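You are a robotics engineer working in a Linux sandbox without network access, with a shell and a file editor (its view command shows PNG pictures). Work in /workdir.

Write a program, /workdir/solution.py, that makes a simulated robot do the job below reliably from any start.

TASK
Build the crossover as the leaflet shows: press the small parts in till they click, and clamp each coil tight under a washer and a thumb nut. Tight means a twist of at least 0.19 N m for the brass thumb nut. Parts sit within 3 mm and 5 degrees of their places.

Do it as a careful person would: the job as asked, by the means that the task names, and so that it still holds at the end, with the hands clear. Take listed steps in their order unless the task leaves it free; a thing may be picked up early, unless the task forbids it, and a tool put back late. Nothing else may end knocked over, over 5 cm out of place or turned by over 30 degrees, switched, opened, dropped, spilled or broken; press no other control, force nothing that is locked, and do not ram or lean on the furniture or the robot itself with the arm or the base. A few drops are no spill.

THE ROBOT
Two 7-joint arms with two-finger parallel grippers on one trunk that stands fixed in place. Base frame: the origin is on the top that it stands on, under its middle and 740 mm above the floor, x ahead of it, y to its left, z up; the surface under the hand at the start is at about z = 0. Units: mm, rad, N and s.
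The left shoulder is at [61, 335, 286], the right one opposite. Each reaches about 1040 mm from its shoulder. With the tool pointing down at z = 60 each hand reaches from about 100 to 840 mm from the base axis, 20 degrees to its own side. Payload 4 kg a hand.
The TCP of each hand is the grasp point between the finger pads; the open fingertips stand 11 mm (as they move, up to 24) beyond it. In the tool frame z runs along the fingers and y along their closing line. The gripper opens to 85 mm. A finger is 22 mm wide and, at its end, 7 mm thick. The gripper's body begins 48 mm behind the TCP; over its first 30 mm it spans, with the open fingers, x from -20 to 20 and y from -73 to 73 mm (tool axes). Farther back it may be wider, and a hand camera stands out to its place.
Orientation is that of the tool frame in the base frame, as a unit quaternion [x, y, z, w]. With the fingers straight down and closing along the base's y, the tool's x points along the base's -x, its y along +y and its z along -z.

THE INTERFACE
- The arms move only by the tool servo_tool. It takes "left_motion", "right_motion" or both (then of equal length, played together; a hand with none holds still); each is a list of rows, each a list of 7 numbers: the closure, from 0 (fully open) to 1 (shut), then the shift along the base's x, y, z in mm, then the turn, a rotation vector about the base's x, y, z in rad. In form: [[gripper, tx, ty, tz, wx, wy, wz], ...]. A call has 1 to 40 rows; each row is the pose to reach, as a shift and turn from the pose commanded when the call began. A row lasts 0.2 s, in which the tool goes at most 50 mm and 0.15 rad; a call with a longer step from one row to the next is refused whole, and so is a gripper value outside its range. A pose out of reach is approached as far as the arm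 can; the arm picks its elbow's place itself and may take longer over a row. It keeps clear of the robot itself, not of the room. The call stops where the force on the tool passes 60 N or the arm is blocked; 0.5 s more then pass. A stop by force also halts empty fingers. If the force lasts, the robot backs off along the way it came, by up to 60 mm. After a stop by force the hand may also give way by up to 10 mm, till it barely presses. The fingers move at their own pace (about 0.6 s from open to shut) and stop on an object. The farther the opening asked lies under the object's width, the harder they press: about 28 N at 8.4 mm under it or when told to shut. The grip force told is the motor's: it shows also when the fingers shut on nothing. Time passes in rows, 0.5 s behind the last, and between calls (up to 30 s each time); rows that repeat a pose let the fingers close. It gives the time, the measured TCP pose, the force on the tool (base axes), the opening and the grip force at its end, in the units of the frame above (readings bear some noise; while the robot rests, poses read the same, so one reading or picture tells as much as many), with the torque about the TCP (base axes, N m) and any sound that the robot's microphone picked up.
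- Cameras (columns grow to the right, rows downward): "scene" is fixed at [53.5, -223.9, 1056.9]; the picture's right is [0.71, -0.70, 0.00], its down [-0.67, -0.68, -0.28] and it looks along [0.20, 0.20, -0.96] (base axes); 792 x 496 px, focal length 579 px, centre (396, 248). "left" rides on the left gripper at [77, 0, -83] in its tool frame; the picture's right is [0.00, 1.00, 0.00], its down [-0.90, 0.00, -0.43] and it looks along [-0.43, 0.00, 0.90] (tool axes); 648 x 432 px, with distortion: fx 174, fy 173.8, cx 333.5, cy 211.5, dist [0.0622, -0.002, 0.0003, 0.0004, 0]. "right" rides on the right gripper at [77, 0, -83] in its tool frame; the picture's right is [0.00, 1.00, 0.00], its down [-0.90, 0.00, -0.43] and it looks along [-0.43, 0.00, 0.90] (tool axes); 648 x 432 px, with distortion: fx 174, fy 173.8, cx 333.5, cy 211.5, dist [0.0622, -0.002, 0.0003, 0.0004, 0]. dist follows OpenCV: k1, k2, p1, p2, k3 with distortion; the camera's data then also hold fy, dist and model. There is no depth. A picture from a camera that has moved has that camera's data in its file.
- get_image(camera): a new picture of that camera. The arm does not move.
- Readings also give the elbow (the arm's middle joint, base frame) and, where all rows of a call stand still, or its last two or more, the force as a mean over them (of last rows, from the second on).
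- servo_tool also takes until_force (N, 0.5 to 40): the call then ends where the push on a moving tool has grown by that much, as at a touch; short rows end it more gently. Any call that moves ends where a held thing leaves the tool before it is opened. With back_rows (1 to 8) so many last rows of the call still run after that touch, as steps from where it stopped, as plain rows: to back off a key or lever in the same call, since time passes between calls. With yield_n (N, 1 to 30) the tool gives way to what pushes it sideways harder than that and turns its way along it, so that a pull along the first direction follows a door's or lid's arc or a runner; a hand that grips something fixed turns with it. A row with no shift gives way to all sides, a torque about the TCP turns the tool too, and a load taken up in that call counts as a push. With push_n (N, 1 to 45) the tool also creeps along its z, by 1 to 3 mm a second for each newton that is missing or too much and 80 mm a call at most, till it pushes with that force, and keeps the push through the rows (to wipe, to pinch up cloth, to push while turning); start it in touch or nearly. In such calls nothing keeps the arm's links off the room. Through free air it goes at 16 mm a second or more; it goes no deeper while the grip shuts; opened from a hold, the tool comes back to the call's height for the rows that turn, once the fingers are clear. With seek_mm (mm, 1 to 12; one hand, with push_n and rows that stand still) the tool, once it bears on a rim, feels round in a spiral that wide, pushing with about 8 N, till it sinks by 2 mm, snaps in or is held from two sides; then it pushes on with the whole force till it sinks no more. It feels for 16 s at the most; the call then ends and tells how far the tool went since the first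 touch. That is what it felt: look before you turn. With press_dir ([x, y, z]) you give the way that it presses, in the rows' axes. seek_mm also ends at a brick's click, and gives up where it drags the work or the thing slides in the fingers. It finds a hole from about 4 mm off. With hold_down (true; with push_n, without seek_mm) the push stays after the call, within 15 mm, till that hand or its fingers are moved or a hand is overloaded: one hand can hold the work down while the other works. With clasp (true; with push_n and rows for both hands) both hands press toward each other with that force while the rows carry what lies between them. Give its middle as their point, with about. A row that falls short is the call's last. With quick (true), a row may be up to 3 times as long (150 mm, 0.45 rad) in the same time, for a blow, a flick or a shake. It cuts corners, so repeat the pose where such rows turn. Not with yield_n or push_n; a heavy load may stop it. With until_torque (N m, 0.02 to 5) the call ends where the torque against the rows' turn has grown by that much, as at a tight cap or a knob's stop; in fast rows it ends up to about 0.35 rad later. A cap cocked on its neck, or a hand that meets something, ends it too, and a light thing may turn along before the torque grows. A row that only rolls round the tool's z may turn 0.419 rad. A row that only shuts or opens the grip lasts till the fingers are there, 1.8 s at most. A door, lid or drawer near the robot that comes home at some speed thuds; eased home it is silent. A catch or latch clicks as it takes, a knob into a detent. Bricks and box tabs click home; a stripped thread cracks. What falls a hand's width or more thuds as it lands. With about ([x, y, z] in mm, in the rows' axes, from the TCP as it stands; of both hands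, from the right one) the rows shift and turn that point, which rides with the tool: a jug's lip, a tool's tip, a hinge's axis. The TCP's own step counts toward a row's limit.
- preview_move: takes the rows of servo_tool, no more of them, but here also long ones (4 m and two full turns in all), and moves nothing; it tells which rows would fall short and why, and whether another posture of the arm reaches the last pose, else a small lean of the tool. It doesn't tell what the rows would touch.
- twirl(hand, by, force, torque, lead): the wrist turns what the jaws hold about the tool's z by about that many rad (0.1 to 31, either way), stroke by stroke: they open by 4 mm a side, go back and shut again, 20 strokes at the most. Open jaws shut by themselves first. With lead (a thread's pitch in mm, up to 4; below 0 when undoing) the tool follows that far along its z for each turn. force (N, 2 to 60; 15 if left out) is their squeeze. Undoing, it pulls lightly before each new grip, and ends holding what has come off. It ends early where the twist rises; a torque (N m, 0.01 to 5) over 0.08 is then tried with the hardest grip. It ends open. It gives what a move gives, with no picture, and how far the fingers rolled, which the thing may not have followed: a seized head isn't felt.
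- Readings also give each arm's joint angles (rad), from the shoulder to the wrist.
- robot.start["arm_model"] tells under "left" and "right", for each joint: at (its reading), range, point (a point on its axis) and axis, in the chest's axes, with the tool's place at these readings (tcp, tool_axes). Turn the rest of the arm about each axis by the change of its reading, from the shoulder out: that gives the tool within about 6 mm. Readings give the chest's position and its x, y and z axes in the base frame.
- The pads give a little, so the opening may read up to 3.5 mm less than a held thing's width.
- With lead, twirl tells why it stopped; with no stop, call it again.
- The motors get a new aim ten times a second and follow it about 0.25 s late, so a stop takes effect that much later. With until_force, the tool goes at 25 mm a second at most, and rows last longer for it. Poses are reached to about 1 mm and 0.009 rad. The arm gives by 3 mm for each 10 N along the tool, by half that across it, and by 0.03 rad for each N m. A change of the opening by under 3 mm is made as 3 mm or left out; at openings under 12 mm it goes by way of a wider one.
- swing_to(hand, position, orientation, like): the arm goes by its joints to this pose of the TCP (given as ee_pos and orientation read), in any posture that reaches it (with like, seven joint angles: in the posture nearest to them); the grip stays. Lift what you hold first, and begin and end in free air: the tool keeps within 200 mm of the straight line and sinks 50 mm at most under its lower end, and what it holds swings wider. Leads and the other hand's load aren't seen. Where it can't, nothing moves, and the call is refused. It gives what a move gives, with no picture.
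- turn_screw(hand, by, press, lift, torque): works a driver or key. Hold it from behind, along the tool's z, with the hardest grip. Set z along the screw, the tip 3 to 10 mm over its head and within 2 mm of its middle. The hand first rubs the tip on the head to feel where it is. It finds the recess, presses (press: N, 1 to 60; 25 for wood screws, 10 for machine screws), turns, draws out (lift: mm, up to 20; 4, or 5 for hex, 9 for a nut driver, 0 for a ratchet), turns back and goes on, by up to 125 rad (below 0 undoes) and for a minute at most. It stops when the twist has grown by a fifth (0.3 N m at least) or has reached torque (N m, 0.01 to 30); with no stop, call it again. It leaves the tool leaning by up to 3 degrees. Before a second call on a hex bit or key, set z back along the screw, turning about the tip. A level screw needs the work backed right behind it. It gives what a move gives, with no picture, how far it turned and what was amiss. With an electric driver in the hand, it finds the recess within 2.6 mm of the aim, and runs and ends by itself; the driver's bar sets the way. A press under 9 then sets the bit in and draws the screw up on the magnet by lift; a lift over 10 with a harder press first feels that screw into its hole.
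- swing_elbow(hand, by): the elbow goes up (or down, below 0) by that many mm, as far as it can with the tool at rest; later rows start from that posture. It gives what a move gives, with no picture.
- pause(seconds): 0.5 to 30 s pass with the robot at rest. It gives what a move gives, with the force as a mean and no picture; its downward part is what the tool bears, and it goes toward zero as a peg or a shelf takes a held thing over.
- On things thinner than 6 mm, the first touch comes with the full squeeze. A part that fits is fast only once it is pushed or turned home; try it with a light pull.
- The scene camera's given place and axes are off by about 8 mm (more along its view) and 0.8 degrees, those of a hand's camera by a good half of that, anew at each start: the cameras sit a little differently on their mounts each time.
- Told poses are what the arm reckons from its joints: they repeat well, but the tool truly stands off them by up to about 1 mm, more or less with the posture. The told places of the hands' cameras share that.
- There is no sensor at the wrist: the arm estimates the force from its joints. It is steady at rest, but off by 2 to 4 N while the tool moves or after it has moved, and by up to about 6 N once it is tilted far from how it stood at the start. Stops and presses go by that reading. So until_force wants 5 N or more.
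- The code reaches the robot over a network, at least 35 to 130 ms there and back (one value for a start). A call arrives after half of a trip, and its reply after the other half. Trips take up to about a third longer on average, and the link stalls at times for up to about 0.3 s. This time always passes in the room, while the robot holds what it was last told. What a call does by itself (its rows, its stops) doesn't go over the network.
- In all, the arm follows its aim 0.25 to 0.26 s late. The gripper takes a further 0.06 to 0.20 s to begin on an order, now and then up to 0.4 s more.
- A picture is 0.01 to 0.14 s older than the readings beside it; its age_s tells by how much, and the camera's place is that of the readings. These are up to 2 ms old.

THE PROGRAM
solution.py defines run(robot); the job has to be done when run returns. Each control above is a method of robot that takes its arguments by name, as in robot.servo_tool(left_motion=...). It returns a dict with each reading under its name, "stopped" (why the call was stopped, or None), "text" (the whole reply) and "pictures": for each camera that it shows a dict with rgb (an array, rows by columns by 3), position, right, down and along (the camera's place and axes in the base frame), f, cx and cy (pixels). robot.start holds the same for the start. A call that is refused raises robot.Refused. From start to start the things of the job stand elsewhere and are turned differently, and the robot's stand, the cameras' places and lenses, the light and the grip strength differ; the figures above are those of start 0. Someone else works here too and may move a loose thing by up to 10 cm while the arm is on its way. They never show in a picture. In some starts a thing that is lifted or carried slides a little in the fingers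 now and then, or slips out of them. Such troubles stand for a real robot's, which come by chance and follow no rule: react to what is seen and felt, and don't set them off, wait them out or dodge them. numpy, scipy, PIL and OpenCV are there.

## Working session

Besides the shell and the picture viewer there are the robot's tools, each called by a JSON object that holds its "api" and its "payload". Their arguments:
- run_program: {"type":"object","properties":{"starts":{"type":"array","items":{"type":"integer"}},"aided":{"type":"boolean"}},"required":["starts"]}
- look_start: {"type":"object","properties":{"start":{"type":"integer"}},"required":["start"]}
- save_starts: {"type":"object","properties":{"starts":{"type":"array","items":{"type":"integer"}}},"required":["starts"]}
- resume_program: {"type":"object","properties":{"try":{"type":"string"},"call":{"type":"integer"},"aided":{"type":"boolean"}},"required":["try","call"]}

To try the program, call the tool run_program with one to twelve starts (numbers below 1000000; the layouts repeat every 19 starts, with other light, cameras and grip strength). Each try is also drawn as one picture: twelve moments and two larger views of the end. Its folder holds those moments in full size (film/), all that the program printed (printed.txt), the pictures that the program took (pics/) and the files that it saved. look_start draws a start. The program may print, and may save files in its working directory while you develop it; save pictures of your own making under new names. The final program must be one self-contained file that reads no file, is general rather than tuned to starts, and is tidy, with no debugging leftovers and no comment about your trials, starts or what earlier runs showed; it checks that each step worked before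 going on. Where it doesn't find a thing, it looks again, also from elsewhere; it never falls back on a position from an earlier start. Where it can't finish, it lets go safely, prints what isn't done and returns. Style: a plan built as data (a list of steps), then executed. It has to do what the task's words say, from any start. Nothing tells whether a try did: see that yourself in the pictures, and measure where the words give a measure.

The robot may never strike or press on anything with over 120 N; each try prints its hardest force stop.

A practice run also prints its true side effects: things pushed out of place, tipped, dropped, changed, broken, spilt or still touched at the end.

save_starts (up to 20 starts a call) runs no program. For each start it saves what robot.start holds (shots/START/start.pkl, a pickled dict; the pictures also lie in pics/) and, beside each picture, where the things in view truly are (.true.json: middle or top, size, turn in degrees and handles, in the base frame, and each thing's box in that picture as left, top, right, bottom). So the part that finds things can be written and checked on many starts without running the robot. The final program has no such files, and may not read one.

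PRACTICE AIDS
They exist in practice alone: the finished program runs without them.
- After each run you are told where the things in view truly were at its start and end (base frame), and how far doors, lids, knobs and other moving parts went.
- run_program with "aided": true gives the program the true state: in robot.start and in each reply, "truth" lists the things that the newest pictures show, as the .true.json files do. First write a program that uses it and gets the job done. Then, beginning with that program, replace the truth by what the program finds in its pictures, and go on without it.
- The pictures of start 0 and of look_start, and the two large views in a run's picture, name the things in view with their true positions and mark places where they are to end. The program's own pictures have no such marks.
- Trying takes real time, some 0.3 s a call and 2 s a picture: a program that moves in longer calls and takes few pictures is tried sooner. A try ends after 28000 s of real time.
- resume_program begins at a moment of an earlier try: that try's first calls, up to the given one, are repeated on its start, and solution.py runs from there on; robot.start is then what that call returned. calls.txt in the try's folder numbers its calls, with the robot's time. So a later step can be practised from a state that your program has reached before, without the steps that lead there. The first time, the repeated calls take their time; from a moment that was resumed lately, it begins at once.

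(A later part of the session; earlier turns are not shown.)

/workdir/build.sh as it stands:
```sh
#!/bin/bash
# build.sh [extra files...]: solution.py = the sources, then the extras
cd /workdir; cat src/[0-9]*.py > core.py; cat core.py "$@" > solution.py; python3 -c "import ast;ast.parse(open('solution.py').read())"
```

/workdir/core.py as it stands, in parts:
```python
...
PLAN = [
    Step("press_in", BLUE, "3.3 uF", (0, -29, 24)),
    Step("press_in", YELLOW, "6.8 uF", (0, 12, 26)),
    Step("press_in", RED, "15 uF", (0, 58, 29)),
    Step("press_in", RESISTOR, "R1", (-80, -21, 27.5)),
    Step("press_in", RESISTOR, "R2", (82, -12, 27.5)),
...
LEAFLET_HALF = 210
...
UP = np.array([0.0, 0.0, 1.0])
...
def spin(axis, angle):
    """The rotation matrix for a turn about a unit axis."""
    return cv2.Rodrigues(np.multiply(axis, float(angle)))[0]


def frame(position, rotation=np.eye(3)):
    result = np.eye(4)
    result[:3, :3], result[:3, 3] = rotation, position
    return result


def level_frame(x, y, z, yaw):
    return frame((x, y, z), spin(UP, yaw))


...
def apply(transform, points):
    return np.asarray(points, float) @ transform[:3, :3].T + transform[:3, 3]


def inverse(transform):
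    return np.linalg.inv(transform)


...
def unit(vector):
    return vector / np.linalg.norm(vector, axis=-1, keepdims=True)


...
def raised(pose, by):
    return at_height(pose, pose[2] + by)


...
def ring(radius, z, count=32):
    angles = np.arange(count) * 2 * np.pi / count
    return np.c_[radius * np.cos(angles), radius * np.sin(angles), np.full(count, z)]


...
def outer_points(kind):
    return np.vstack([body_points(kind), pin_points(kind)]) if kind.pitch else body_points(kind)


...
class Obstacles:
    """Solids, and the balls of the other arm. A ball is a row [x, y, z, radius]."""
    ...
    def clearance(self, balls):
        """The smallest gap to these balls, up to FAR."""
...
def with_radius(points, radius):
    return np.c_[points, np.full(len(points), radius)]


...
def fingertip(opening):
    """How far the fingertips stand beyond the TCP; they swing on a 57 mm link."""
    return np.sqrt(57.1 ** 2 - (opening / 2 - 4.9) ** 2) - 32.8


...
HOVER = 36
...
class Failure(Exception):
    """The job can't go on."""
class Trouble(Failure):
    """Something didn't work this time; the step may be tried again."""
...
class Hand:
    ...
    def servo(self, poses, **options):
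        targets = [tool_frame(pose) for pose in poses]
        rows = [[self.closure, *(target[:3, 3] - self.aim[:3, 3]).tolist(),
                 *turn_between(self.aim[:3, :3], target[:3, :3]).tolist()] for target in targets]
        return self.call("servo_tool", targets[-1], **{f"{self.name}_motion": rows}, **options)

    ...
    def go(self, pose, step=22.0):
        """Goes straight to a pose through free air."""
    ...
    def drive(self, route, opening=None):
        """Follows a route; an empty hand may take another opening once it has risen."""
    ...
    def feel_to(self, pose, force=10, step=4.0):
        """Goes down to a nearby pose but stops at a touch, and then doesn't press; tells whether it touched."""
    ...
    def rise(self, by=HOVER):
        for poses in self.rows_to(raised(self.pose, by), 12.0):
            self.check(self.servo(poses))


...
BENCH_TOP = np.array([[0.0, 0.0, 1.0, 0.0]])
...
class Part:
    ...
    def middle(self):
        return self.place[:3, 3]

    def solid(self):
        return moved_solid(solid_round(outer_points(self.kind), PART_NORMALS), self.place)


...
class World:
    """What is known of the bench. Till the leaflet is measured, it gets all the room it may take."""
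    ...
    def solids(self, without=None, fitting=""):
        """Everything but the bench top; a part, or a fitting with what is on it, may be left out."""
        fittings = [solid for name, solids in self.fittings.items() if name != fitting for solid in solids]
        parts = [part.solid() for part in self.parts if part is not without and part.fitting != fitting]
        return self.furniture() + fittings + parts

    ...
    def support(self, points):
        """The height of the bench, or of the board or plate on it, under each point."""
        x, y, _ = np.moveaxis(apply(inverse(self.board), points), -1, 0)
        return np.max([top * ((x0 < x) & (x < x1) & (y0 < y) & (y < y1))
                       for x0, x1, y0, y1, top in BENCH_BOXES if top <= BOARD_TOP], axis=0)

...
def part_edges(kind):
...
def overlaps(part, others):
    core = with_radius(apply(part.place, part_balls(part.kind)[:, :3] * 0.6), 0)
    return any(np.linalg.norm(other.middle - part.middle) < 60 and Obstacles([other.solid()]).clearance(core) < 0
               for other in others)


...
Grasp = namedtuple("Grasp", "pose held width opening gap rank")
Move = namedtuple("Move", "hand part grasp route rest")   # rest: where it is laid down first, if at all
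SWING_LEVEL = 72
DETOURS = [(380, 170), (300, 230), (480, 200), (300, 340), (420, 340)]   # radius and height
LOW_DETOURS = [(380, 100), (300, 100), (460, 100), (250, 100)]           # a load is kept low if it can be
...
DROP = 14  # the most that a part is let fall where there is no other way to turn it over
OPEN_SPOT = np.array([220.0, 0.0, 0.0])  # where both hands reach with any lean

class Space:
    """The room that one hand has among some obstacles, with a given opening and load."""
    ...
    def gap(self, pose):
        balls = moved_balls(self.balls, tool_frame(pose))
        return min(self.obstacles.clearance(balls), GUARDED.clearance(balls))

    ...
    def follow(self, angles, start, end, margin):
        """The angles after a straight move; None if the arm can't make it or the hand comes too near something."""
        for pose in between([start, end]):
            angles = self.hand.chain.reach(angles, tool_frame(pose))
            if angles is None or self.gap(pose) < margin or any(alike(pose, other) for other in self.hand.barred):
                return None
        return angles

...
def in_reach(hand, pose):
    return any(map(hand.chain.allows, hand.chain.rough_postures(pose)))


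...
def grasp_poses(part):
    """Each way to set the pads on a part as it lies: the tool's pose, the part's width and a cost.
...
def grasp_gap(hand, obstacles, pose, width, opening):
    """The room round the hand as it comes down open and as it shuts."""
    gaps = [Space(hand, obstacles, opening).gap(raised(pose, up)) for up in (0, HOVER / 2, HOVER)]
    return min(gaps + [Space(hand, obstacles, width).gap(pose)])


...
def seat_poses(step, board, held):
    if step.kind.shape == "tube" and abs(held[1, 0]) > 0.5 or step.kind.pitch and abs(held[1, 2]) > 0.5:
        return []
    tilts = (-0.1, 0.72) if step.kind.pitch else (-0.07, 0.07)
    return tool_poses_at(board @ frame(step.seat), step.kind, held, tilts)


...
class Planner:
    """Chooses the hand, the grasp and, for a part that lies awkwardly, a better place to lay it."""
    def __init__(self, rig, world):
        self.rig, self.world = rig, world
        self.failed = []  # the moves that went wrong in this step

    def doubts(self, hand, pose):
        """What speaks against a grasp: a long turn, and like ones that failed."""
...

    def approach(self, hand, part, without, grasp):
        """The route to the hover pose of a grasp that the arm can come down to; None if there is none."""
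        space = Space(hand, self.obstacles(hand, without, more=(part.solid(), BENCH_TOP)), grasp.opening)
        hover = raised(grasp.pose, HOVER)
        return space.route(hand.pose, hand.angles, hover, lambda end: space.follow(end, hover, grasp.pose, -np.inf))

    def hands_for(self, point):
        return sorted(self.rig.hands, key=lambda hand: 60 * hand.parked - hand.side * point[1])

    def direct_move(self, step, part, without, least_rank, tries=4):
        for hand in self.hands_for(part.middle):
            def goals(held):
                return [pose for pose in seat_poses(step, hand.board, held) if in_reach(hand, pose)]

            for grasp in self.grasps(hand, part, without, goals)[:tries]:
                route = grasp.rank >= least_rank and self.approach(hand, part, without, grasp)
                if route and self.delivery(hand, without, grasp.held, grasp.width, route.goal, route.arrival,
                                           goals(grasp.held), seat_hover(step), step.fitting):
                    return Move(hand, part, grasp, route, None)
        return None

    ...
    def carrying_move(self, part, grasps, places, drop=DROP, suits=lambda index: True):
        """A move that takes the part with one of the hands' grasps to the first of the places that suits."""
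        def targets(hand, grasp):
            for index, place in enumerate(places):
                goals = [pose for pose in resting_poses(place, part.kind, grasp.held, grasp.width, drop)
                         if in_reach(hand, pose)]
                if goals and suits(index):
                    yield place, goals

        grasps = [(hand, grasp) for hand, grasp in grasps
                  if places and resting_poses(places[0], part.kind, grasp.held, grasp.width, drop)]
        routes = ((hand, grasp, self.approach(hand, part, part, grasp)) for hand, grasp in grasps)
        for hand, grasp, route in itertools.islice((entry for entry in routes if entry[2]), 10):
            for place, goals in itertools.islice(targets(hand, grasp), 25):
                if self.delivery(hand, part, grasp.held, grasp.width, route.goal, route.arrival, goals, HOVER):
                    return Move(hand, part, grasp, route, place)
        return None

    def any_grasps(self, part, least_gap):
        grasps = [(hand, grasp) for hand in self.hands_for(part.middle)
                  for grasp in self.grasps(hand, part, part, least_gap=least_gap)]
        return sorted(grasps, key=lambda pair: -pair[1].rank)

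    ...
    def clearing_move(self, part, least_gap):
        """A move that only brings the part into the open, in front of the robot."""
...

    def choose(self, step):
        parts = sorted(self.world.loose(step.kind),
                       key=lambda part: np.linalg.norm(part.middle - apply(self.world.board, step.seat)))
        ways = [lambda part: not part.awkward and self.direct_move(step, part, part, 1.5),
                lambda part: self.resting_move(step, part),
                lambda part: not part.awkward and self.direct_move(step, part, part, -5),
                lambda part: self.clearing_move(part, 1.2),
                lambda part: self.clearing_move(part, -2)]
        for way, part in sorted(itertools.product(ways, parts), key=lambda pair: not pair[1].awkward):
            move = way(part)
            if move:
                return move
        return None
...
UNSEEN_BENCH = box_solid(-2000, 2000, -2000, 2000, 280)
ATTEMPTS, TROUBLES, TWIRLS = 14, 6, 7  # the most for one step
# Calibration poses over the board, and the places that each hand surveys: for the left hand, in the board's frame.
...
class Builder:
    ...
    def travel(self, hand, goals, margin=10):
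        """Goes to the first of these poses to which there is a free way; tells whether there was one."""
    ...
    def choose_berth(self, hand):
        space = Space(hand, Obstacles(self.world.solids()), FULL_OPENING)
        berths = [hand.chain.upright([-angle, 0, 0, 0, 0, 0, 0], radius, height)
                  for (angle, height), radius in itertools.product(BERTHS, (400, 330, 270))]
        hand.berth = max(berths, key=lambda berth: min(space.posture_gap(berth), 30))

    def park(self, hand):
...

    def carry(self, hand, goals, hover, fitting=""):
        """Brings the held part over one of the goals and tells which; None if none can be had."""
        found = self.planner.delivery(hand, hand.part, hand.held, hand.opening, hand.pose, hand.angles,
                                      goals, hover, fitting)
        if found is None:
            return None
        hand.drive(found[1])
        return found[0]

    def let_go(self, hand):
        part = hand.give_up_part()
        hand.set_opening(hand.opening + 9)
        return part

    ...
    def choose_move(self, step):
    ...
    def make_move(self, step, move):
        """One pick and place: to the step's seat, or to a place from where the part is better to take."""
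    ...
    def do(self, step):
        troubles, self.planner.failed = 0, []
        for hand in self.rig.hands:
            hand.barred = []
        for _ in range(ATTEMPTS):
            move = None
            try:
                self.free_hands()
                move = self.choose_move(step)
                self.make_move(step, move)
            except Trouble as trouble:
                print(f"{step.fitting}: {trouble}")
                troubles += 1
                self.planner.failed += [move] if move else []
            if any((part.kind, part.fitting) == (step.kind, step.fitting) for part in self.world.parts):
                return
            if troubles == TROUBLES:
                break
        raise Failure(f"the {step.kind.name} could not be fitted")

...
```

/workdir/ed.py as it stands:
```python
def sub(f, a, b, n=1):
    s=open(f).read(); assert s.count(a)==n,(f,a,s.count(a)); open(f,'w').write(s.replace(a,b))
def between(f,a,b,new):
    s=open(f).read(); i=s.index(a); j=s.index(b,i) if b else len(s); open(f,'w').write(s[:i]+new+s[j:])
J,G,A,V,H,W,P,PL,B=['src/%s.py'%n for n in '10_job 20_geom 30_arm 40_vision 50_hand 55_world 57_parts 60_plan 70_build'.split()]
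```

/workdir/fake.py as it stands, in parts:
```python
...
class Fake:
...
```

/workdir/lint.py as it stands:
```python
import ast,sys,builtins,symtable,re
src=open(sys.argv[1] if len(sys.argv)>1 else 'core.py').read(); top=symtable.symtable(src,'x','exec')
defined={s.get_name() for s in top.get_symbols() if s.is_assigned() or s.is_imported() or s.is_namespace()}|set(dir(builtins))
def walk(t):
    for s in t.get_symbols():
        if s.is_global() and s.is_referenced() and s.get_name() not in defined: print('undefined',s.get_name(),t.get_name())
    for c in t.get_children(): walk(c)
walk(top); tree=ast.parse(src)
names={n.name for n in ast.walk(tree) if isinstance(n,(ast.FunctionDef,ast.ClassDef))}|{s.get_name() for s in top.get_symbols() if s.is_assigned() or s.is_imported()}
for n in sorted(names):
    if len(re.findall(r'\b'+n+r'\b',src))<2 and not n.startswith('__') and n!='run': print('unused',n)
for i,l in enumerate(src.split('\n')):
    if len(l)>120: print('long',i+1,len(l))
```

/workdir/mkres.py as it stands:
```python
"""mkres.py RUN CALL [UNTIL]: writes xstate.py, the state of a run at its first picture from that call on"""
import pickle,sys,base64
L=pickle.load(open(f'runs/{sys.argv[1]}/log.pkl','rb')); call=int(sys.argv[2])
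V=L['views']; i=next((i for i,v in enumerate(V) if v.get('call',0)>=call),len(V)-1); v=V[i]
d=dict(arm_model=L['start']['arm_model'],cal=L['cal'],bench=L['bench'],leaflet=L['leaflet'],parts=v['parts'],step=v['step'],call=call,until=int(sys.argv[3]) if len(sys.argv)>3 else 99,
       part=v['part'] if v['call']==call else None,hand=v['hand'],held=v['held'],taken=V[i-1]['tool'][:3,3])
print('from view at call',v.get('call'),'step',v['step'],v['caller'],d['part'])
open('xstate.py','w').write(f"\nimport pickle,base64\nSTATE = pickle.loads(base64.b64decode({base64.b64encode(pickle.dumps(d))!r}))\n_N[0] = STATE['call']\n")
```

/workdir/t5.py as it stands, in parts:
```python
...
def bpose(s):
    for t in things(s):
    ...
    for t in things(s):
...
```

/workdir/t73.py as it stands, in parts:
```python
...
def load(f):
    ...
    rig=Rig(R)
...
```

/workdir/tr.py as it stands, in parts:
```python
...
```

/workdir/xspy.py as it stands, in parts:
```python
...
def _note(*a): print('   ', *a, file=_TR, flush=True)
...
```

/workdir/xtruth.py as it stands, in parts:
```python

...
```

```bash
cd /workdir && cat > e10.py <<'E'
from ed import *
sub(PL,'''Move = namedtuple("Move", "hand part grasp route rest")   # rest: where it is laid down first, if at all
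''','''Move = namedtuple("Move", "hand part grasp route rest")   # rest: where it is laid down first, if at all
Drag = namedtuple("Drag", "hand part route shift")        # a slide under the shut fingertips
''')
sub(PL,'''        self.failed = []  # the moves that went wrong in this step
''','''        self.failed = []  # the moves that went wrong in this step
        self.drags = 0    # and how often a part was dragged in it
''')
sub(PL,'''    def choose(self, step):''','''    def slides(self, part):
        """The shifts by which a part can slide on what it lies on, the shortest first."""
        obstacles, edges = Obstacles(self.world.solids(part)), apply(part.place, part_edges(part.kind)[:, 0]) + 2 * UP
        least = min(obstacles.clearance(with_radius(edges, 0)) - 0.3, 0.5)
        for distance, way in itertools.product((12, 20, 32, 50), ring(1, 0, 16)):
            swept = np.vstack(edges + np.linspace(0, distance * way, 8)[:, None])
            stays_up = np.ptp(self.world.support([part.middle, part.middle + (distance + 5) * way])) == 0
            if stays_up and obstacles.clearance(with_radius(swept, 0)) > least:
                yield distance * way

    def dragging_move(self, part):
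        """A drag that brings a hemmed-in part to where the fingers get round it."""
        top = apply(part.place, outer_points(part.kind))[:, 2].max()
        for hand, yaw in itertools.product(self.hands_for(part.middle), np.arange(4) * np.pi / 2 + self.drags * 0.5):
            space = Space(hand, self.obstacles(hand, part), 0)
            pose = np.r_[part.middle[:2], top + fingertip(0), yaw, 0, 0]
            route = space.gap(pose) > 2 and self.approach(hand, part, part, pose, 0)
            for shift in self.slides(part) if route else ():
                if space.follow(route.arrival, pose, pose + np.r_[shift, 0, 0, 0], 2) is not None:
                    grasps = self.grasps(hand, Part(part.kind, frame(shift) @ part.place), part, least_gap=2.5)
                    if grasps and grasps[0].rank > 1:
                        return Drag(hand, part, route, shift)
        return None

    def choose(self, step):''')
sub(PL,'''                lambda part: self.clearing_move(part, -2)]''','''                lambda part: self.drags < MOST_DRAGS and self.dragging_move(part),
                lambda part: self.clearing_move(part, -2)]''')
sub(PL,'''OPEN_SPOT =''','''MOST_DRAGS = 3
OPEN_SPOT =''')
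sub(PL,'''    def approach(self, hand, part, without, grasp):
        """The route to the hover pose of a grasp that the arm can come down to; None if there is none."""
        space = Space(hand, self.obstacles(hand, without, more=(part.solid(), BENCH_TOP)), grasp.opening)
        hover = raised(grasp.pose, HOVER)
        return space.route(hand.pose, hand.angles, hover, lambda end: space.follow(end, hover, grasp.pose, -np.inf))
''','''    def approach(self, hand, part, without, pose, opening):
        """The route to over a pose at a part, from where the arm can come down to it; None if there is none."""
        space = Space(hand, self.obstacles(hand, without, more=(part.solid(), BENCH_TOP)), opening)
        hover = raised(pose, HOVER)
        return space.route(hand.pose, hand.angles, hover, lambda end: space.follow(end, hover, pose, -np.inf))
''')
sub(PL,"self.approach(hand, part, without, grasp)","self.approach(hand, part, without, grasp.pose, grasp.opening)")
sub(PL,"self.approach(hand, part, part, grasp))","self.approach(hand, part, part, grasp.pose, grasp.opening))")
sub(B,'''    def carry(self, hand, goals''','''    def drag(self, hand, part, route, shift):
        """Slides a part aside under the shut fingertips."""
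        self.planner.drags += 1
        self.park(hand.other)
        hand.drive(route, 0)
        part.doubted = True
        hand.go(raised(route.goal, 10 - HOVER))
        if hand.feel_to(raised(route.goal, -7 - HOVER), force=8, step=2.5):
            hand.servo(between([hand.pose, hand.pose + np.r_[shift, 0, 0, 0]], 3), push_n=10)
            hand.aim, part.place = hand.tool, frame(shift) @ part.place
        hand.rise()

    def carry(self, hand, goals''')
sub(B,'''        troubles, self.planner.failed = 0, []
''','''        troubles, self.planner.failed, self.planner.drags = 0, [], 0
''')
sub(B,'''                move = self.choose_move(step)
                self.make_move(step, move)
''','''                move = self.choose_move(step)
                if isinstance(move, Drag):
                    self.drag(*move)
                else:
                    self.make_move(step, move)
''')
sub(B,"[move] if move else []","[move] if isinstance(move, Move) else []")
sub(B,"ATTEMPTS, TROUBLES, TWIRLS = 14, 6, 7","ATTEMPTS, TROUBLES, TWIRLS = 18, 8, 7")
open('xspy.py','a').write('''
_dr = Builder.drag
def _drag2(self, hand, part, route, shift):
    _note('DRAG', hand.name, part.kind.name, apply(inverse(self.world.board), part.middle).round(), (self.world.board[:3, :3].T @ shift).round(), route.goal); _dr(self, hand, part, route, shift)
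Builder.drag = _drag2
''')
E
PYTHONPATH=. python3 e10.py && ./build.sh && python3 lint.py; grep -n "^50[0-9] \|^51[0-9] \|^49[0-9] \|TROUB" runs/041_start123/trace.txt | cut -c1-150 | head -30; python3 - <<'E'
import pickle
L=pickle.load(open('runs/041_start123/log.pkl','rb'))
print([(v['call'],v['caller'],len(v['parts'])) for v in L['views'] if 490<v['call']<535])
E
```

```text
52:TROUBLE the blue capacitor slipped out of the fingers
307:TROUBLE the terminal plug slipped out of the fingers
331:TROUBLE swing_to was refused: it found no way there; nothing moved
477:TROUBLE the thumb nut slipped out of the fingers
502:490 888.6 [0.8] l go<drive<carry<over_seat (2, array([ 1. ,  0. ,  0.1, 36. , -0. , -0. ,  0. ]))  -> [233.    26.8  100.3    0.01  -0.     0.  ] 
503:491 894.6 [4.0] l swing<drive<carry<over_seat None  -> [382.9  145.3   99.8    2.36  -0.     0.  ] j7 0.3 w 26.5 F [-0.5, 0.0, -1.8] Tz -0.04   
504:492 895.4 [0.6] l go<drive<carry<over_seat (1, array([  1.  ,   0.  ,   0.  , -12.06,   0.  ,   0.  ,   0.  ]))  -> [382.8  145.4   87.1    2.36  
506:494 896.2 [0.6] l go<over_seat<feel_in (1, array([ 1.,  0.,  0., -3.,  0.,  0.,  0.]))  -> [382.7  145.3   84.8    2.36   0.     0.  ] j7 0.3 w 26
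508:495 897.8 [2.6] l feel_to<feel_in<screw_on (5, array([  1.,   0.,   0., -12.,   0.,   0.,   0.])) {'until_force': 10} -> [382.8  145.1   80.4    2
509:496 899.2 [3.1] l feel_to<feel_in<screw_on (4, array([ 1.  ,  0.  ,  0.  , -7.86, -0.  , -0.  ,  0.  ])) {'until_force': 10} -> [383.   145.1   80
510:497 900.1 [1.7] l set_opening<let_go<screw_on<make_move (1, array([0.59, 0.  , 0.  , 0.  , 0.  , 0.  , 0.  ]))  -> [383.   145.1   80.2    2.36  -
511:498 900.8 [0.4] l go<screw_on<make_move<do (1, array([ 0.59, -5.3 ,  5.21, -0.1 ,  0.  , -0.  , -0.  ]))  -> [378.1  150.1   80.1    2.36  -0.    
512:499 903.2 [1.3] l screw_on<make_move<do<run None  -> [378.1  150.1   80.1    2.36  -0.     0.  ] j7 0.3 w 0.0 F [-0.6, 0.3, -0.8] Tz -0.06 the jaw
513:TROUBLE the thumb nut has come off its stud
514:500 904.3 [0.6] l rise<free_hands<do (3, array([ 0.58,  0.  ,  0.  , 24.9 ,  0.  ,  0.  ,  0.  ]))  -> [377.3  150.3  104.9    2.36  -0.     0.  ]
515:501 905.8 [0.7] l swing<drive<travel<look_over<look_round None  -> [328.8  198.7  105.     2.36  -0.1   -0.  ] j7 0.4 w 35.9 F [0.6, 0.0, -1.3] Tz
516:502 906.9 [0.5] l set_opening<look_over<look_round<searches (1, array([0., 0., 0., 0., 0., 0., 0.]))  -> [328.7  198.6  104.8    2.36  -0.1   -0. 
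517:504 908.2 [0.6] l swing<drive<travel<look_over<look_round None  -> [399.4  198.5  104.5    2.36  -0.1    0.  ] j7 0.5 w 85.3 F [-1.1, 1.9, -0.8] T
518:506 909.7 [1.1] l swing<drive<travel<look_over<look_round None  -> [329.   268.8  104.7    2.36  -0.1   -0.  ] j7 0.7 w 85.3 F [-0.1, -1.5, -1.4] 
519:508 915.8 [2.7] l swing<drive<travel<look_over<look_round None  -> [239.5  148.9  104.6   -3.13  -0.1    0.  ] j7 -1.1 w 85.3 F [-1.7, -1.6, -1.2]
520:510 917.3 [0.7] l swing<drive<travel<look_over<look_round None  -> [309.5   79.7  104.1   -3.13  -0.1   -0.  ] j7 -1.0 w 85.3 F [-1.4, 0.1, -0.6] 
523:512 922.3 [2.2] l swing<drive<travel<look_over<look_round None  -> [272.4  176.3  104.7   -3.13  -0.1    0.  ] j7 -0.9 w 85.3 F [-0.5, -0.5, -0.9]
524:514 923.7 [0.6] l swing<drive<travel<look_over<look_round None  -> [342.1  176.5  104.4   -3.13  -0.09   0.  ] j7 -0.7 w 85.3 F [-0.8, 0.9, 0.5] T
525:516 927.2 [1.5] l swing<drive<travel<look_over<look_round None  -> [293.6  197.   104.9   -2.33  -0.1    0.  ] j7 -1.6 w 85.3 F [0.0, -0.3, -1.4] 
526:518 929.1 [0.9] l swing<drive<travel<look_over<look_round None  -> [223.4  127.2  104.8   -2.33  -0.1    0.  ] j7 -2.0 w 85.3 F [-1.3, -1.7, -0.2]
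542:TROUBLE the fingers met something on the way down to the thumb nut
564:TROUBLE the fingers met something on the way down to the thumb nut
587:TROUBLE the fingers didn't get the thumb nut squarely
610:TROUBLE the fingers didn't get the thumb nut squarely
[(493, 'over_seat', 14), (503, 'look_over', 13), (505, 'look_over', 13), (507, 'look_over', 13), (509, 'look_over', 13), (511, 'look_over', 13), (513, 'look_over', 13), (515, 'look_over', 13), (517, 'look_over', 13), (519, 'look_over', 13), (521, 'look_over', 13), (528, 'pick', 14)]
```

```bash
cd /workdir && python3 mkres.py 041_start123 503 && ./build.sh xtruth.py xlog.py xspy.py xres.py xstate.py
```

```text
from view at call 503 step 12 look_over None
```

{"api": "resume_program", "payload": {"try": "041_start123", "call": 503}}

```text
start 123: the program ran to its end; ended at 1377 s after 88 calls; force stops 0; side effects: none; picture: runs/042_start123/film.png
truly, at the start (base frame, mm): large copper coil middle [316.0, 241.0, 13.0], turned 82.0 degrees; nylon clamp washer middle [192.0, 218.0, 4.0], turned 82.0 degrees; small copper coil middle [221.0, 363.0, 10.0], turned 2.0 degrees; nylon clamp washer middle [439.0, 311.0, 4.0], turned -7.0 degrees; brass thumb nut middle [471.0, 419.0, 8.0], turned -116.0 degrees; brass thumb nut middle [189.0, 60.0, 8.0], turned 25.0 degrees; red capacitor middle [257.0, -92.0, 13.0], turned 90.0 degrees; yellow capacitor middle [197.0, -56.0, 10.0], turned -92.0 degrees; blue capacitor middle [346.0, -182.0, 20.0], turned 95.0 degrees; cartridge fuse middle [469.0, -74.0, 6.0], turned 99.0 degrees; ceramic resistor middle [321.0, -311.0, 7.0], turned -66.0 degrees; ceramic resistor middle [521.0, -237.0, 7.0], turned 126.0 degrees; terminal plug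 middle [380.0, -321.0, 8.0], turned -60.0 degrees; terminal plug middle [603.0, -277.0, 8.0], turned 126.0 degrees; leaflet middle [594.0, 46.0, 133.0], turned -90.0 degrees; crossover board middle [340.0, 70.0, 27.0], turned -90.0 degrees
truly, at the end (base frame, mm): large copper coil middle [378.0, 151.0, 25.0], turned 14.0 degrees; nylon clamp washer middle [384.0, -12.0, 36.0], turned 173.0 degrees; small copper coil middle [383.0, -11.0, 22.0], turned 91.0 degrees; nylon clamp washer middle [377.0, 151.0, 42.0], turned -75.0 degrees; brass thumb nut middle [384.0, -11.0, 47.0], turned -83.0 degrees; brass thumb nut middle [378.0, 151.0, 53.0], turned 105.0 degrees; red capacitor middle [398.0, 71.0, 29.0], turned 90.0 degrees; yellow capacitor middle [352.0, 71.0, 26.0], turned -90.0 degrees; blue capacitor middle [311.0, 71.0, 24.0], turned -90.0 degrees; cartridge fuse middle [282.0, -11.0, 22.0], turned -90.0 degrees; ceramic resistor middle [328.0, -11.0, 25.0], turned -90.0 degrees; ceramic resistor middle [319.0, 150.0, 24.0], turned -90.0 degrees; terminal plug middle [276.0, 151.0, 26.0], turned -90.0 degrees; terminal plug middle [273.0, 71.0, 26.0], turned -90.0 degrees; deflector board middle [290.0, -494.0, 50.0], turned 0.0 degrees; beech brace post middle [410.0, -494.0, 50.0], turned 90.0 degrees
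real 809 s; sim 1377.5
```

```bash
cd /workdir && python3 tr.py 042_start123 | cut -c1-190 | head -60; grep -A9 DRAG runs/042_start123/trace.txt | cut -c1-260
```

```text
-- 12 thumb nut t=912 view 0 call 503
 UPDATE 4 1.1s 159MB [] {'thumb nut': 1}
 LEADS thumb nut [[7.0, -155.0, 8.0]] 2s
 INSPECT thumb nut 5 0.98 [ 6. -155. 8.] [ 0. -0. 1.] 1s
 pick left at [185. 64. 8.] yaw/tilt [0.69 0. ] w 26 gap 7.0 rank 5.0 rest
 UPDATE 1 0.5s 173MB []
526 941.5 l go<pick<make_move -> [183.9 63.7 55.7 0.69 0. -0. ] j7 1.3 w 39.9 F [-0.5, -0.1, -0.4]
527 943.4 l feel_to<pick {10} -> [184.3 63.8 27.6 0.7 0. 0. ] j7 1.3 w 39.9 F [-0.8, 0.5, -1.7]
528 944.6 l set_opening<grips<pick -> [184.3 63.8 27.6 0.7 0. 0. ] j7 1.3 w 26.0 F [-0.9, 0.9, -1.5]
529 945.7 l rise<pick<make_move -> [184.1 63.6 63.7 0.7 0. -0. ] j7 1.3 w 26.0 F [1.9, 1.7, -0.5]
 CARRIED thumb nut [0. 0. 0.]
534 952.1 l go<over_seat<feel_in -> [377.5 150.9 83.9 2.36 0. -0. ] j7 0.3 w 26.0 F [-1.7, 0.8, -0.7]
 GOAL thumb nut [377.28, 150.68, 73.54, 2.36, 0.0, 0.0]
535 953.7 l feel_to<feel_in<screw_on {10} -> [377.9 150.3 79.5 2.36 0. -0. ] j7 0.3 w 26.0 F [-2.2, 0.2, -1.1] TOUCH
536 955.0 l feel_to<feel_in<screw_on {10} -> [377.9 150.3 79.5 2.36 0. -0. ] j7 0.3 w 26.0 F [-2.3, 0.2, -0.8] TOUCH
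537 956.0 l set_opening<let_go<screw_on<make_move -> [377. 150.9 79.1 2.36 0. -0. ] j7 0.3 w 34.9 F [-2.0, 0.7, -0.6]
538 956.7 l go<screw_on<make_move -> [378. 150.3 79.7 2.36 0. -0. ] j7 0.3 w 34.9 F [-2.2, 0.3, -0.6]
539 1020.1 l screw_on<make_move -> [377.2 150.3 76.9 -1.3 -0. 0.01] j7 2.9 w 38.9 F [-0.3, 0.1, -0.3] {'fingers rolled': 16.232, 'strokes': 6}
540 1021.4 l go<screw_on<make_move -> [378.6 150.7 77.2 -1.3 0. -0. ] j7 3.0 w 35.9 F [-1.5, -0.5, -1.1]
541 1093.5 l screw_on<make_move -> [377.5 150. 75.2 -1.3 -0. 0.01] j7 2.9 w 38.9 F [-0.6, 0.4, -1.4] {'fingers rolled': 15.708, 'strokes': 6}
542 1094.8 l go<screw_on<make_move -> [378. 149.9 74. -1.3 -0. -0. ] j7 2.9 w 35.9 F [0.3, 1.3, -1.6]
543 1143.5 l screw_on<make_move -> [377.8 150.8 73.3 1.55 -0. -0. ] j7 0.7 w 39.3 F [-0.3, -1.3, -1.5] the twist at the wrist rose to the torque asked for {'fingers rolled': 6.405, 'strokes'
544 1144.6 l set_opening<grips<is_tight<screw_on -> [377.8 150.8 73.3 1.55 -0. -0. ] j7 0.7 w 25.2 F [-0.6, -1.2, -1.5]
545 1145.6 l is_tight<screw_on<make_move -> [377.8 151. 73.3 1.5 -0. -0. ] j7 0.7 w 25.6 F [-0.6, -0.7, -0.8]
546 1146.5 l is_tight<screw_on<make_move -> [377.8 150.8 73.3 1.44 -0. -0. ] j7 0.8 w 25.6 F [0.7, 0.3, -1.3]
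547 1147.4 l is_tight<screw_on<make_move -> [377.9 151. 73.3 1.38 -0. -0. ] j7 0.8 w 26.0 F [0.1, 0.2, -1.2]
548 1148.4 l is_tight<screw_on<make_move -> [377.9 150.9 73.3 1.32 -0. -0. ] j7 0.8 w 26.0 F [-1.1, 0.2, -1.0]
549 1149.3 l is_tight<screw_on<make_move -> [377.9 150.7 73.3 1.25 -0. -0. ] j7 0.9 w 26.0 F [-1.2, -1.3, 1.1]
550 1150.3 l is_tight<screw_on<make_move -> [378. 150.9 73.3 1.2 -0. -0. ] j7 0.9 w 25.6 F [-2.1, -0.6, 0.6]
551 1151.2 l is_tight<screw_on<make_move -> [377.9 150.6 73.3 1.13 -0. -0.01] j7 1.0 w 25.6 F [-0.9, 0.1, -0.4]
552 1152.1 l is_tight<screw_on<make_move -> [378. 150.8 73.3 1.08 -0. -0. ] j7 1.0 w 25.2 F [-0.5, 1.6, -0.9]
553 1153.1 l is_tight<screw_on<make_move -> [378.1 150.9 73.3 1.02 -0. -0. ] j7 1.1 w 25.2 F [0.1, -0.8, -0.8]
554 1154.0 l set_opening<is_tight<screw_on<make_move -> [378.1 150.9 73.3 1.01 -0. -0. ] j7 1.1 w 36.3 F [-0.6, 0.1, -0.7]
-- 13 thumb nut t=1154 view 11 call 554
555 1155.2 l rise<free_hands -> [377.7 150.2 105.4 1.01 -0. -0.01] j7 1.1 w 36.3 F [-1.5, 0.2, -1.1]
 pick left at [471. 419. 8.] yaw/tilt [1.18 0. ] w 26 gap 7.0 rank 5.0 rest
 UPDATE 1 0.5s 173MB []
560 1162.8 l go<pick<make_move -> [470.9 418.6 55.5 1.18 -0. 0. ] j7 2.2 w 40.3 F [-0.7, 0.0, -1.0]
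561 1164.8 l feel_to<pick {10} -> [471.4 418.7 27.1 1.18 -0. 0.01] j7 2.2 w 40.3 F [-1.7, 0.0, -0.3]
562 1165.7 l set_opening<grips<pick -> [471.3 418.8 27.9 1.18 -0. -0. ] j7 2.2 w 26.0 F [-0.7, -0.6, -0.7]
563 1167.0 l rise<pick<make_move -> [471.1 418.8 63.9 1.18 -0. -0. ] j7 2.2 w 26.0 F [-1.2, -0.7, 1.1]
 CARRIED thumb nut [0. 0. 0.]
569 1177.5 l go<over_seat<feel_in -> [384.1 -11.5 78.8 2.36 -0. -0. ] j7 -0.0 w 25.2 F [0.7, 1.0, -1.3]
 GOAL thumb nut [384.29, -11.82, 67.84, 2.36, -0.0, 0.0]
570 1179.2 l feel_to<feel_in<screw_on {10} -> [384. -11.9 74.1 2.36 -0. -0. ] j7 -0.0 w 25.2 F [0.1, 1.0, 0.1] TOUCH
571 1180.5 l feel_to<feel_in<screw_on {10} -> [384.1 -11.9 74.1 2.36 -0. -0. ] j7 -0.0 w 25.2 F [0.2, 0.7, 0.0] TOUCH
572 1181.6 l set_opening<let_go<screw_on<make_move -> [384. -11.9 74. 2.35 -0. -0. ] j7 -0.0 w 34.4 F [-0.2, 0.6, -0.7]
573 1182.3 l go<screw_on<make_move -> [384.1 -11.9 74. 2.34 -0. -0. ] j7 -0.0 w 34.4 F [-0.9, 1.1, -1.4]
574 1245.5 l screw_on<make_move -> [383.7 -11.8 72.5 -1.33 -0. -0.01] j7 2.9 w 38.4 F [0.1, 0.1, 0.2] {'fingers rolled': 16.232, 'strokes': 6}
575 1246.7 l go<screw_on<make_move -> [384.2 -10.9 71.4 -1.33 -0. 0. ] j7 2.9 w 35.3 F [-0.8, -0.4, 0.0]
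576 1318.1 l screw_on<make_move -> [383.6 -11.8 68.7 -1.32 0.01 -0. ] j7 2.9 w 38.4 F [-0.8, 2.4, -0.4] {'fingers rolled': 15.708, 'strokes': 6}
577 1319.3 l go<screw_on<make_move -> [383.9 -11. 69.5 -1.32 -0. 0. ] j7 2.9 w 35.3 F [-1.1, 2.2, -0.8]
578 1358.2 l screw_on<make_move -> [384.3 -11.5 68.5 -0.09 0.01 0.01] j7 1.8 w 38.4 F [-1.6, -0.4, -1.3] the twist at the wrist rose to the torque asked for {'fingers rolled': 5.62, 'strokes
579 1359.3 l set_opening<grips<is_tight<screw_on -> [384.3 -11.5 68.5 -0.09 0.01 0.01] j7 1.8 w 25.2 F [-1.0, -1.5, -0.9]
580 1360.3 l is_tight<screw_on<make_move -> [384.6 -11.5 68.5 -0.14 0.01 0. ] j7 1.8 w 25.2 F [-0.3, -1.4, -0.5]
581 1361.2 l is_tight<screw_on<make_move -> [384.9 -11.7 68.6 -0.2 0.01 0. ] j7 1.9 w 25.6 F [0.2, 1.1, 0.7]
582 1362.2 l is_tight<screw_on<make_move -> [384.6 -11.7 68.6 -0.26 0.01 0. ] j7 1.9 w 25.6 F [-1.2, 1.7, 1.0]
583 1363.1 l is_tight<screw_on<make_move -> [384.9 -11.9 68.6 -0.32 0.01 0.01] j7 2.0 w 26.0 F [-1.5, -1.2, 1.5]
584 1364.1 l is_tight<screw_on<make_move -> [384.6 -11.9 68.6 -0.38 0. 0.01] j7 2.0 w 26.0 F [-1.3, -1.1, -0.4]
585 1365.0 l is_tight<screw_on<make_move -> [384.8 -12. 68.6 -0.44 0. 0.01] j7 2.1 w 26.0 F [0.2, -1.0, -0.2]
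```

```bash
cd /workdir && export OPENBLAS_NUM_THREADS=1 && cat > t88.py <<'E'
"""t88.py LAYOUT STEP: which way the planner takes a part lying anywhere on the board"""
from fake import *
n,k=int(sys.argv[1]),int(sys.argv[2]); rob=Fake(n); bp=bpose(n); B=level_frame(bp[0],bp[1],0,bp[2])
b=Builder(rob); b.world=w=World(B); b.planner=pl=Planner(b.rig,w); w.leaflet,w.leaflet_half=B@frame((0,240,0)),LEAFLET_HALF+6
for h in b.rig.hands: h.board=B; b.choose_berth(h)
for s in PLAN[:k]:
    p=Part(s.kind,B@frame(s.seat)); p.fitting=s.fitting; w.parts.append(p)
step=PLAN[k]; kind=step.kind; T=time.time()
for y in range(80,-81,-8):
    row=''
    for x in range(-120,121,8):
        p=Part(kind,B@frame((x,y,12+kind.size[2]/2),spin((1,0,0),np.pi)),awkward=True)
        if Obstacles(w.solids()).clearance(with_radius(apply(p.place,part_edges(kind)[:,0])+2*UP,0))<0 or overlaps(p,w.parts): row+=' '; continue
        w.parts.append(p)
        c='.' if any(pl.grasps(h,p,p) for h in b.rig.hands) else None
        if c is None:
            t=time.time(); d=pl.dragging_move(p); c=str(int(np.linalg.norm(d.shift)//10)) if d else 't' if pl.any_grasps(p,-2) else 'X'
            if time.time()-t>15: c=c+'!'
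        w.parts.remove(p); row+=c
    print(f'{y:4d} |{row}|',flush=True)
print(time.time()-T)
E
(timeout 560 python3 t88.py 9 12 > v/n0.txt 2>&1 & timeout 560 python3 t88.py 9 11 > v/n1.txt 2>&1; wait); paste v/n0.txt v/n1.txt
```

```text
  80 |...........         ...........|	  80 |...........         ...........|
  72 |...     ...         ...     ...|	  72 |...     ...         ...     ...|
  64 |..       ..         ..       ..|	  64 |..       t.         ..       ..|
  56 |.         .         ..        .|	  56 |.                   ..        .|
  48 |.         .         ..        .|	  48 |                    .         .|
  40 |.         .         ..        .|	  40 |                    .         .|
  32 |.         ..       ...        .|	  32 |           .       ...        .|
  24 |.         ..       ...       ..|	  24 |.         t         ..       ..|
  16 |.         .         ...     ...|	  16 |.         .         ...     ...|
   8 |..       ..         ...........|	   8 |..       ..         ..       ..|
	   0 |..2t   tt!..         .         .|
	  -8 |.         ..       ..         .|
	 -16 |.         ..       ..         .|
	 -24 |.         ..       ..         .|
	 -32 |.         ..       ...       ..|
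	 -40 |..       ...       ...       ..|
	 -48 |..       ....     ....        .|
	 -56 |..       ...       ..         .|
	 -64 |..       ...       ..         .|
```

```bash
cd /workdir && export OPENBLAS_NUM_THREADS=1 && cat > e11.py <<'E'
from ed import *
between(PL,"    def dragging_move(","    def choose(",'''    def dragging_move(self, part):
        """A drag that brings a hemmed-in part to where the fingers get round it."""
        top = apply(part.place, outer_points(part.kind))[:, 2].max()
        presses = [np.r_[part.middle[:2], top + fingertip(0), yaw, 0, 0] for yaw in np.arange(8) * np.pi / 4]
        grips = [(pose, width) for pose, width, cost in grasp_poses(part) if cost < 0.7]
        for hand in self.hands_for(part.middle):
            around = self.obstacles(hand, part, more=())
            space = Space(hand, around, 0)
            approach = functools.cache(lambda index: self.approach(hand, part, part, presses[index], 0))
            for shift in self.slides(part):
                by = np.r_[shift, 0, 0, 0]
                if any(grasp_gap(hand, around, pose + by, width, width + 12) > 1.2 for pose, width in grips):
                    for index, pose in enumerate(presses):
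                        route = min(map(space.gap, np.linspace(pose, pose + by, 5))) > 2 and approach(index)
                        if route:
                            return Drag(hand, part, route, shift)
        return None

''')
E
PYTHONPATH=. python3 e11.py; ./build.sh; python3 - <<'E'
s=open('t88.py').read()
s=s.replace("c='.' if any(pl.grasps(h,p,p) for h in b.rig.hands) else None","h=b.rig.hands[0]; ob=pl.obstacles(h,p,more=()); c='.' if any(co<.1 and grasp_gap(h,ob,ps,wd,wd+7)>1.2 for ps,wd,co in grasp_poses(p)) else ',' if any(pl.grasps(h,p,p) for h in b.rig.hands) else None")
s=s.replace("+2*UP,0))<0 or","+2*UP,0))<-1.5 or").replace("range(80,-81,-8)","range(78,-79,-6)").replace("range(-120,121,8)","range(-120,121,5)")
open('t88.py','w').write(s)
E
(timeout 560 python3 t88.py 9 12 > v/n0.txt 2>&1 & timeout 560 python3 t88.py 9 11 > v/n1.txt 2>&1; wait); cat v/n0.txt v/n1.txt
```

```text
  78 |...............,..             ..................|
  72 |.....       ...,..             ......       .....|
  66 |...           ,,,,             ,....          ...|
  60 |..             .,,             ,...            ..|
  54 |.               ,,             ,...            ..|
  48 |.               .,             ,..             ..|
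  42 |.               .,             ,..             ..|
  36 |.               .,2           1,...            ..|
  30 |.               .,,           1,...            ..|
  24 |.               ,,,           ,,....          ...|
  18 |..             ...             ..,..1        ,...|
  12 |.,,           ,,..             ..,,,,,,   ,,,,,,.|
   6 |.,12         21,..             ...,,,,,,,,,,,,,,.|
  78 |...............,..             ..................|
  72 |....         ..,.,             ......        ....|
  66 |...           ,.,               ....          ...|
  60 |..             .,               ...            ..|
  54 |.               ,               ..             ..|
  48 |.               .               ..              .|
  42 |.               .,             ,..              .|
  36 |.               .,             ,..             ..|
  30 |.               .11           1,...            ..|
  24 |.               t,             ,...           ...|
  18 |..             .,,             ,.,,.t        t...|
  12 |,,t           t,,.             ..,,,,,,    ,,,,,.|
   6 |.,1t         t1,..             ...,t          ,,.|
   0 |.,12tt     tt21,..             ...              .|
  -6 |.,             ,.,,           ,,..              .|
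 -12 |.               .,,1         1,,..              .|
 -18 |.               .,,           ,,..              .|
 -24 |.               ..,           ,...              .|
 -30 |.               ...           ...,,,          ,,.|
 -36 |.,             ,...           ...,,,..,,,,,,..,,.|
 -42 |...............,..,           ,.....          ...|
 -48 |.,,1         1,,..,,         ,,....            ..|
 -54 |.,,           ,,..,,         ,,....            ..|
 -60 |...           .....           .....            ..|
 -66 |...           .....           .....            ..|
 -72 |...           .....           .....           ...|
 -78 |....         .......         ........   ,,   ....|
530.7029654979706
```

```bash
cd /workdir && export OPENBLAS_NUM_THREADS=1 && sed -e 's/range(78,-79,-6)/[0]/' -e 's/^from fake import \*/from fake import *\nimport faulthandler; faulthandler.dump_traceback_later(60,exit=True)/' -e 's/row+=c$/row+=c; print(x,c,round(time.time()-T),flush=True)/' t88.py > t89.py && python3 t89.py 9 12 2>&1 | tail -40
```

```text
-120 . 0
-115 . 0
-110 , 9
-105 2 25
-100 t 49
Timeout (0:01:00)!
Thread 0x00007f3ebab49780 (most recent call first):
  File "/workdir/core.py", line 281 in clearance
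  File "/workdir/core.py", line 1364 in gap
  File "/workdir/core.py", line 1481 in grasp_gap
  File "/workdir/core.py", line 1556 in <genexpr>
  File "/workdir/core.py", line 1556 in grasps
  File "/workdir/core.py", line 1633 in any_grasps
  File "/workdir/t89.py", line 18 in <module>
```

```bash
cd /workdir && export OPENBLAS_NUM_THREADS=1 && cat > e12.py <<'E'
from ed import *
between(PL,"    def dragging_move(","    def choose(",'''    def drags_of(self, hand, part):
        """The poses and shifts with which the shut fingertips can slide a part to where the fingers get round it."""
        obstacles, top = self.obstacles(hand, part, more=()), apply(part.place, outer_points(part.kind))[:, 2].max()
        space = Space(hand, obstacles, 0)
        grips = [(pose, width) for pose, width, cost in grasp_poses(part) if cost < 0.7]
        for shift in self.slides(part):
            by = np.r_[shift, 0, 0, 0]
            if any(grasp_gap(hand, obstacles, pose + by, width, width + 12) > 1.2 for pose, width in grips):
                for yaw in np.arange(8) * np.pi / 4:
                    pose = np.r_[part.middle[:2], top + fingertip(0), yaw, 0, 0] + 3 * unit(by)
                    if in_reach(hand, pose) and min(map(space.gap, np.linspace(pose, pose + by, 5))) > 2:
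                        yield pose, shift

    def dragging_move(self, part):
        for hand in self.hands_for(part.middle):
            for pose, shift in itertools.islice(self.drags_of(hand, part), 12):
                route = self.approach(hand, part, part, pose, 0)
                if route:
                    return Drag(hand, part, route, shift)
        return None

''')
E
PYTHONPATH=. python3 e12.py; cat > xpocket.py <<'E'

# ---- stress: the part is let fall into one pocket after the other
POCKETS = [(-105, 1), (-56, 2), (58, 14), (-104, -44)]
_over2 = Builder.over_seat
def _over3(self, hand, step):
    if not POCKETS:
        raise Failure('no pocket is left')
    at = apply(hand.board, (*POCKETS.pop(0), 0)); goals = seat_poses(step, hand.board, hand.held); self.planner.drags = 0; self.planner.failed = []
    goals = [np.r_[g[:2] + at[:2] - apply(hand.board, step.seat)[:2], g[2] - step.seat[2] + z, g[3:]] for z in range(30, 70, 3) for g in goals]
    space = self.space(hand, hand.opening + 8); goal = next(g for g in goals if space.gap(g) > 1.5 and in_reach(hand, g) and self.travel(hand, [raised(g, 30)], 3))
    hand.go(goal); _note('DROP', step.kind.name, apply(inverse(hand.board), (hand.tool @ hand.held)[:3, 3]).round())
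    self.let_go(hand); hand.rise()
    raise Trouble('dropped')
Builder.over_seat = _over3
ATTEMPTS, TROUBLES = 40, 16
E
./build.sh xtruth.py xlog.py xspy.py xpocket.py xres.py xstate.py; python3 lint.py; sed -i "s/c='.' if any(co<.1 and grasp_gap(h,ob,ps,wd,wd+7)>1.2 for ps,wd,co in grasp_poses(p)) else ',' if any(pl.grasps(h,p,p) for h in b.rig.hands) else None/c='.' if any(co<.7 and grasp_gap(h,ob,ps,wd,wd+7)>1.2 for ps,wd,co in grasp_poses(p)) else None/; s/else 't' if pl.any_grasps(p,-2) else 'X'/else 'X'/" t88.py; (timeout 400 python3 t88.py 9 12 > v/n0.txt 2>&1 & timeout 400 python3 t88.py 9 11 > v/n1.txt 2>&1; wait); paste v/n0.txt v/n1.txt
```

```text
  78 |...............1..             ..................|	  78 |...............1..             ..................|
  72 |.....       ...1..             ......       .....|	  72 |....         ..1.1             ......        ....|
  66 |...           1112             1....          ...|	  66 |...           1.1               ....          ...|
  60 |..             .1X             1...            ..|	  60 |..             .1               ...            ..|
  54 |.               23             3...            ..|	  54 |.               2               ..             ..|
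  48 |.               .X             1..             ..|	  48 |.               .               ..              .|
  42 |.               .X             1..             ..|	  42 |.               .X             1..              .|
  36 |.               .X2           11...            ..|	  36 |.               .X             1..             ..|
  30 |.               .11           11...            ..|	  30 |.               .11           11...            ..|
  24 |.               111           11....          ...|	  24 |.               21             1...           ...|
  18 |..             ...             .....1        1...|	  18 |..             ..1             1.11.2        1...|
  12 |..2           11..             ..111223   X22211.|	  12 |.12           11..             ..1112XX    X2211.|
   6 |.112         211..             ....111111111111..|	   6 |.112         211..             ...13          21.|
   0 |..122XX   XX2211..1           1...              .|	   0 |.2122X     X2211..             ...              .|
  -6 |..             ..11           11..              .|	  -6 |.2             1.11           11..              .|
 -12 |..             ..111         111..              .|	 -12 |.               .111         111..              .|
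 -18 |.               ..1           1...              .|	 -18 |.               ..1           1...              .|
 -24 |.               ...           ....              .|	 -24 |.               ..1           1...              .|
 -30 |..             ....           ....11.1111111..1..|	 -30 |.               ...           ....12          21.|
 -36 |..             ....           ...................|	 -36 |..             ....           ...111..1XXXX1..11.|
 -42 |..................11         11.....          ...|	 -42 |...............1..1           1.....          ...|
 -48 |..112       211...11         11....            ..|	 -48 |.111         111..11         11....            ..|
 -54 |...1         1....11         11....            ..|	 -54 |..1           1...11         11....            ..|
 -60 |...          ......1         1.....            ..|	 -60 |...           .....           .....            ..|
 -66 |...          .......         ......            ..|	 -66 |...           .....           .....            ..|
 -72 |....         .......         .......          ...|	 -72 |...           .....           .....           ...|
 -78 |....         .......         ........  111   ....|	 -78 |....         .......         ........   11   ....|
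109.8386459350586	87.01948618888855
```

{"api": "resume_program", "payload": {"try": "041_start123", "call": 503, "aided": true}}

```text
start 123: the program ran to its end; ended at 1607 s after 318 calls; force stops 0; side effects: none; picture: runs/043_start123/film.png
truly, at the start (base frame, mm): large copper coil middle [316.0, 241.0, 13.0], turned 82.0 degrees; nylon clamp washer middle [192.0, 218.0, 4.0], turned 82.0 degrees; small copper coil middle [221.0, 363.0, 10.0], turned 2.0 degrees; nylon clamp washer middle [439.0, 311.0, 4.0], turned -7.0 degrees; brass thumb nut middle [471.0, 419.0, 8.0], turned -116.0 degrees; brass thumb nut middle [189.0, 60.0, 8.0], turned 25.0 degrees; red capacitor middle [257.0, -92.0, 13.0], turned 90.0 degrees; yellow capacitor middle [197.0, -56.0, 10.0], turned -92.0 degrees; blue capacitor middle [346.0, -182.0, 20.0], turned 95.0 degrees; cartridge fuse middle [469.0, -74.0, 6.0], turned 99.0 degrees; ceramic resistor middle [321.0, -311.0, 7.0], turned -66.0 degrees; ceramic resistor middle [521.0, -237.0, 7.0], turned 126.0 degrees; terminal plug middle [380.0, -321.0, 8.0], turned -60.0 degrees; terminal plug middle [603.0, -277.0, 8.0], turned 126.0 degrees; leaflet middle [594.0, 46.0, 133.0], turned -90.0 degrees; crossover board middle [340.0, 70.0, 27.0], turned -90.0 degrees
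truly, at the end (base frame, mm): large copper coil middle [378.0, 150.0, 25.0], turned 14.0 degrees; nylon clamp washer middle [385.0, -11.0, 36.0], turned 173.0 degrees; small copper coil middle [384.0, -11.0, 22.0], turned 92.0 degrees; nylon clamp washer middle [378.0, 150.0, 42.0], turned -75.0 degrees; brass thumb nut middle [471.0, 419.0, 8.0], turned -116.0 degrees; brass thumb nut middle [209.0, 110.0, 8.0], turned -7.0 degrees; red capacitor middle [398.0, 71.0, 29.0], turned 90.0 degrees; yellow capacitor middle [352.0, 70.0, 26.0], turned -90.0 degrees; blue capacitor middle [311.0, 71.0, 24.0], turned -90.0 degrees; cartridge fuse middle [282.0, -12.0, 22.0], turned -90.0 degrees; ceramic resistor middle [328.0, -12.0, 25.0], turned -90.0 degrees; ceramic resistor middle [319.0, 150.0, 24.0], turned -90.0 degrees; terminal plug middle [276.0, 150.0, 26.0], turned -90.0 degrees; terminal plug middle [273.0, 70.0, 26.0], turned -90.0 degrees; deflector board middle [290.0, -494.0, 50.0], turned 0.0 degrees; beech brace post middle [410.0, -494.0, 50.0], turned 90.0 degrees
left stud: dropped
left stud: dropped
left stud: dropped
left stud: dropped
Stopped no pocket is left
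real 718 s; sim 1607.2
```

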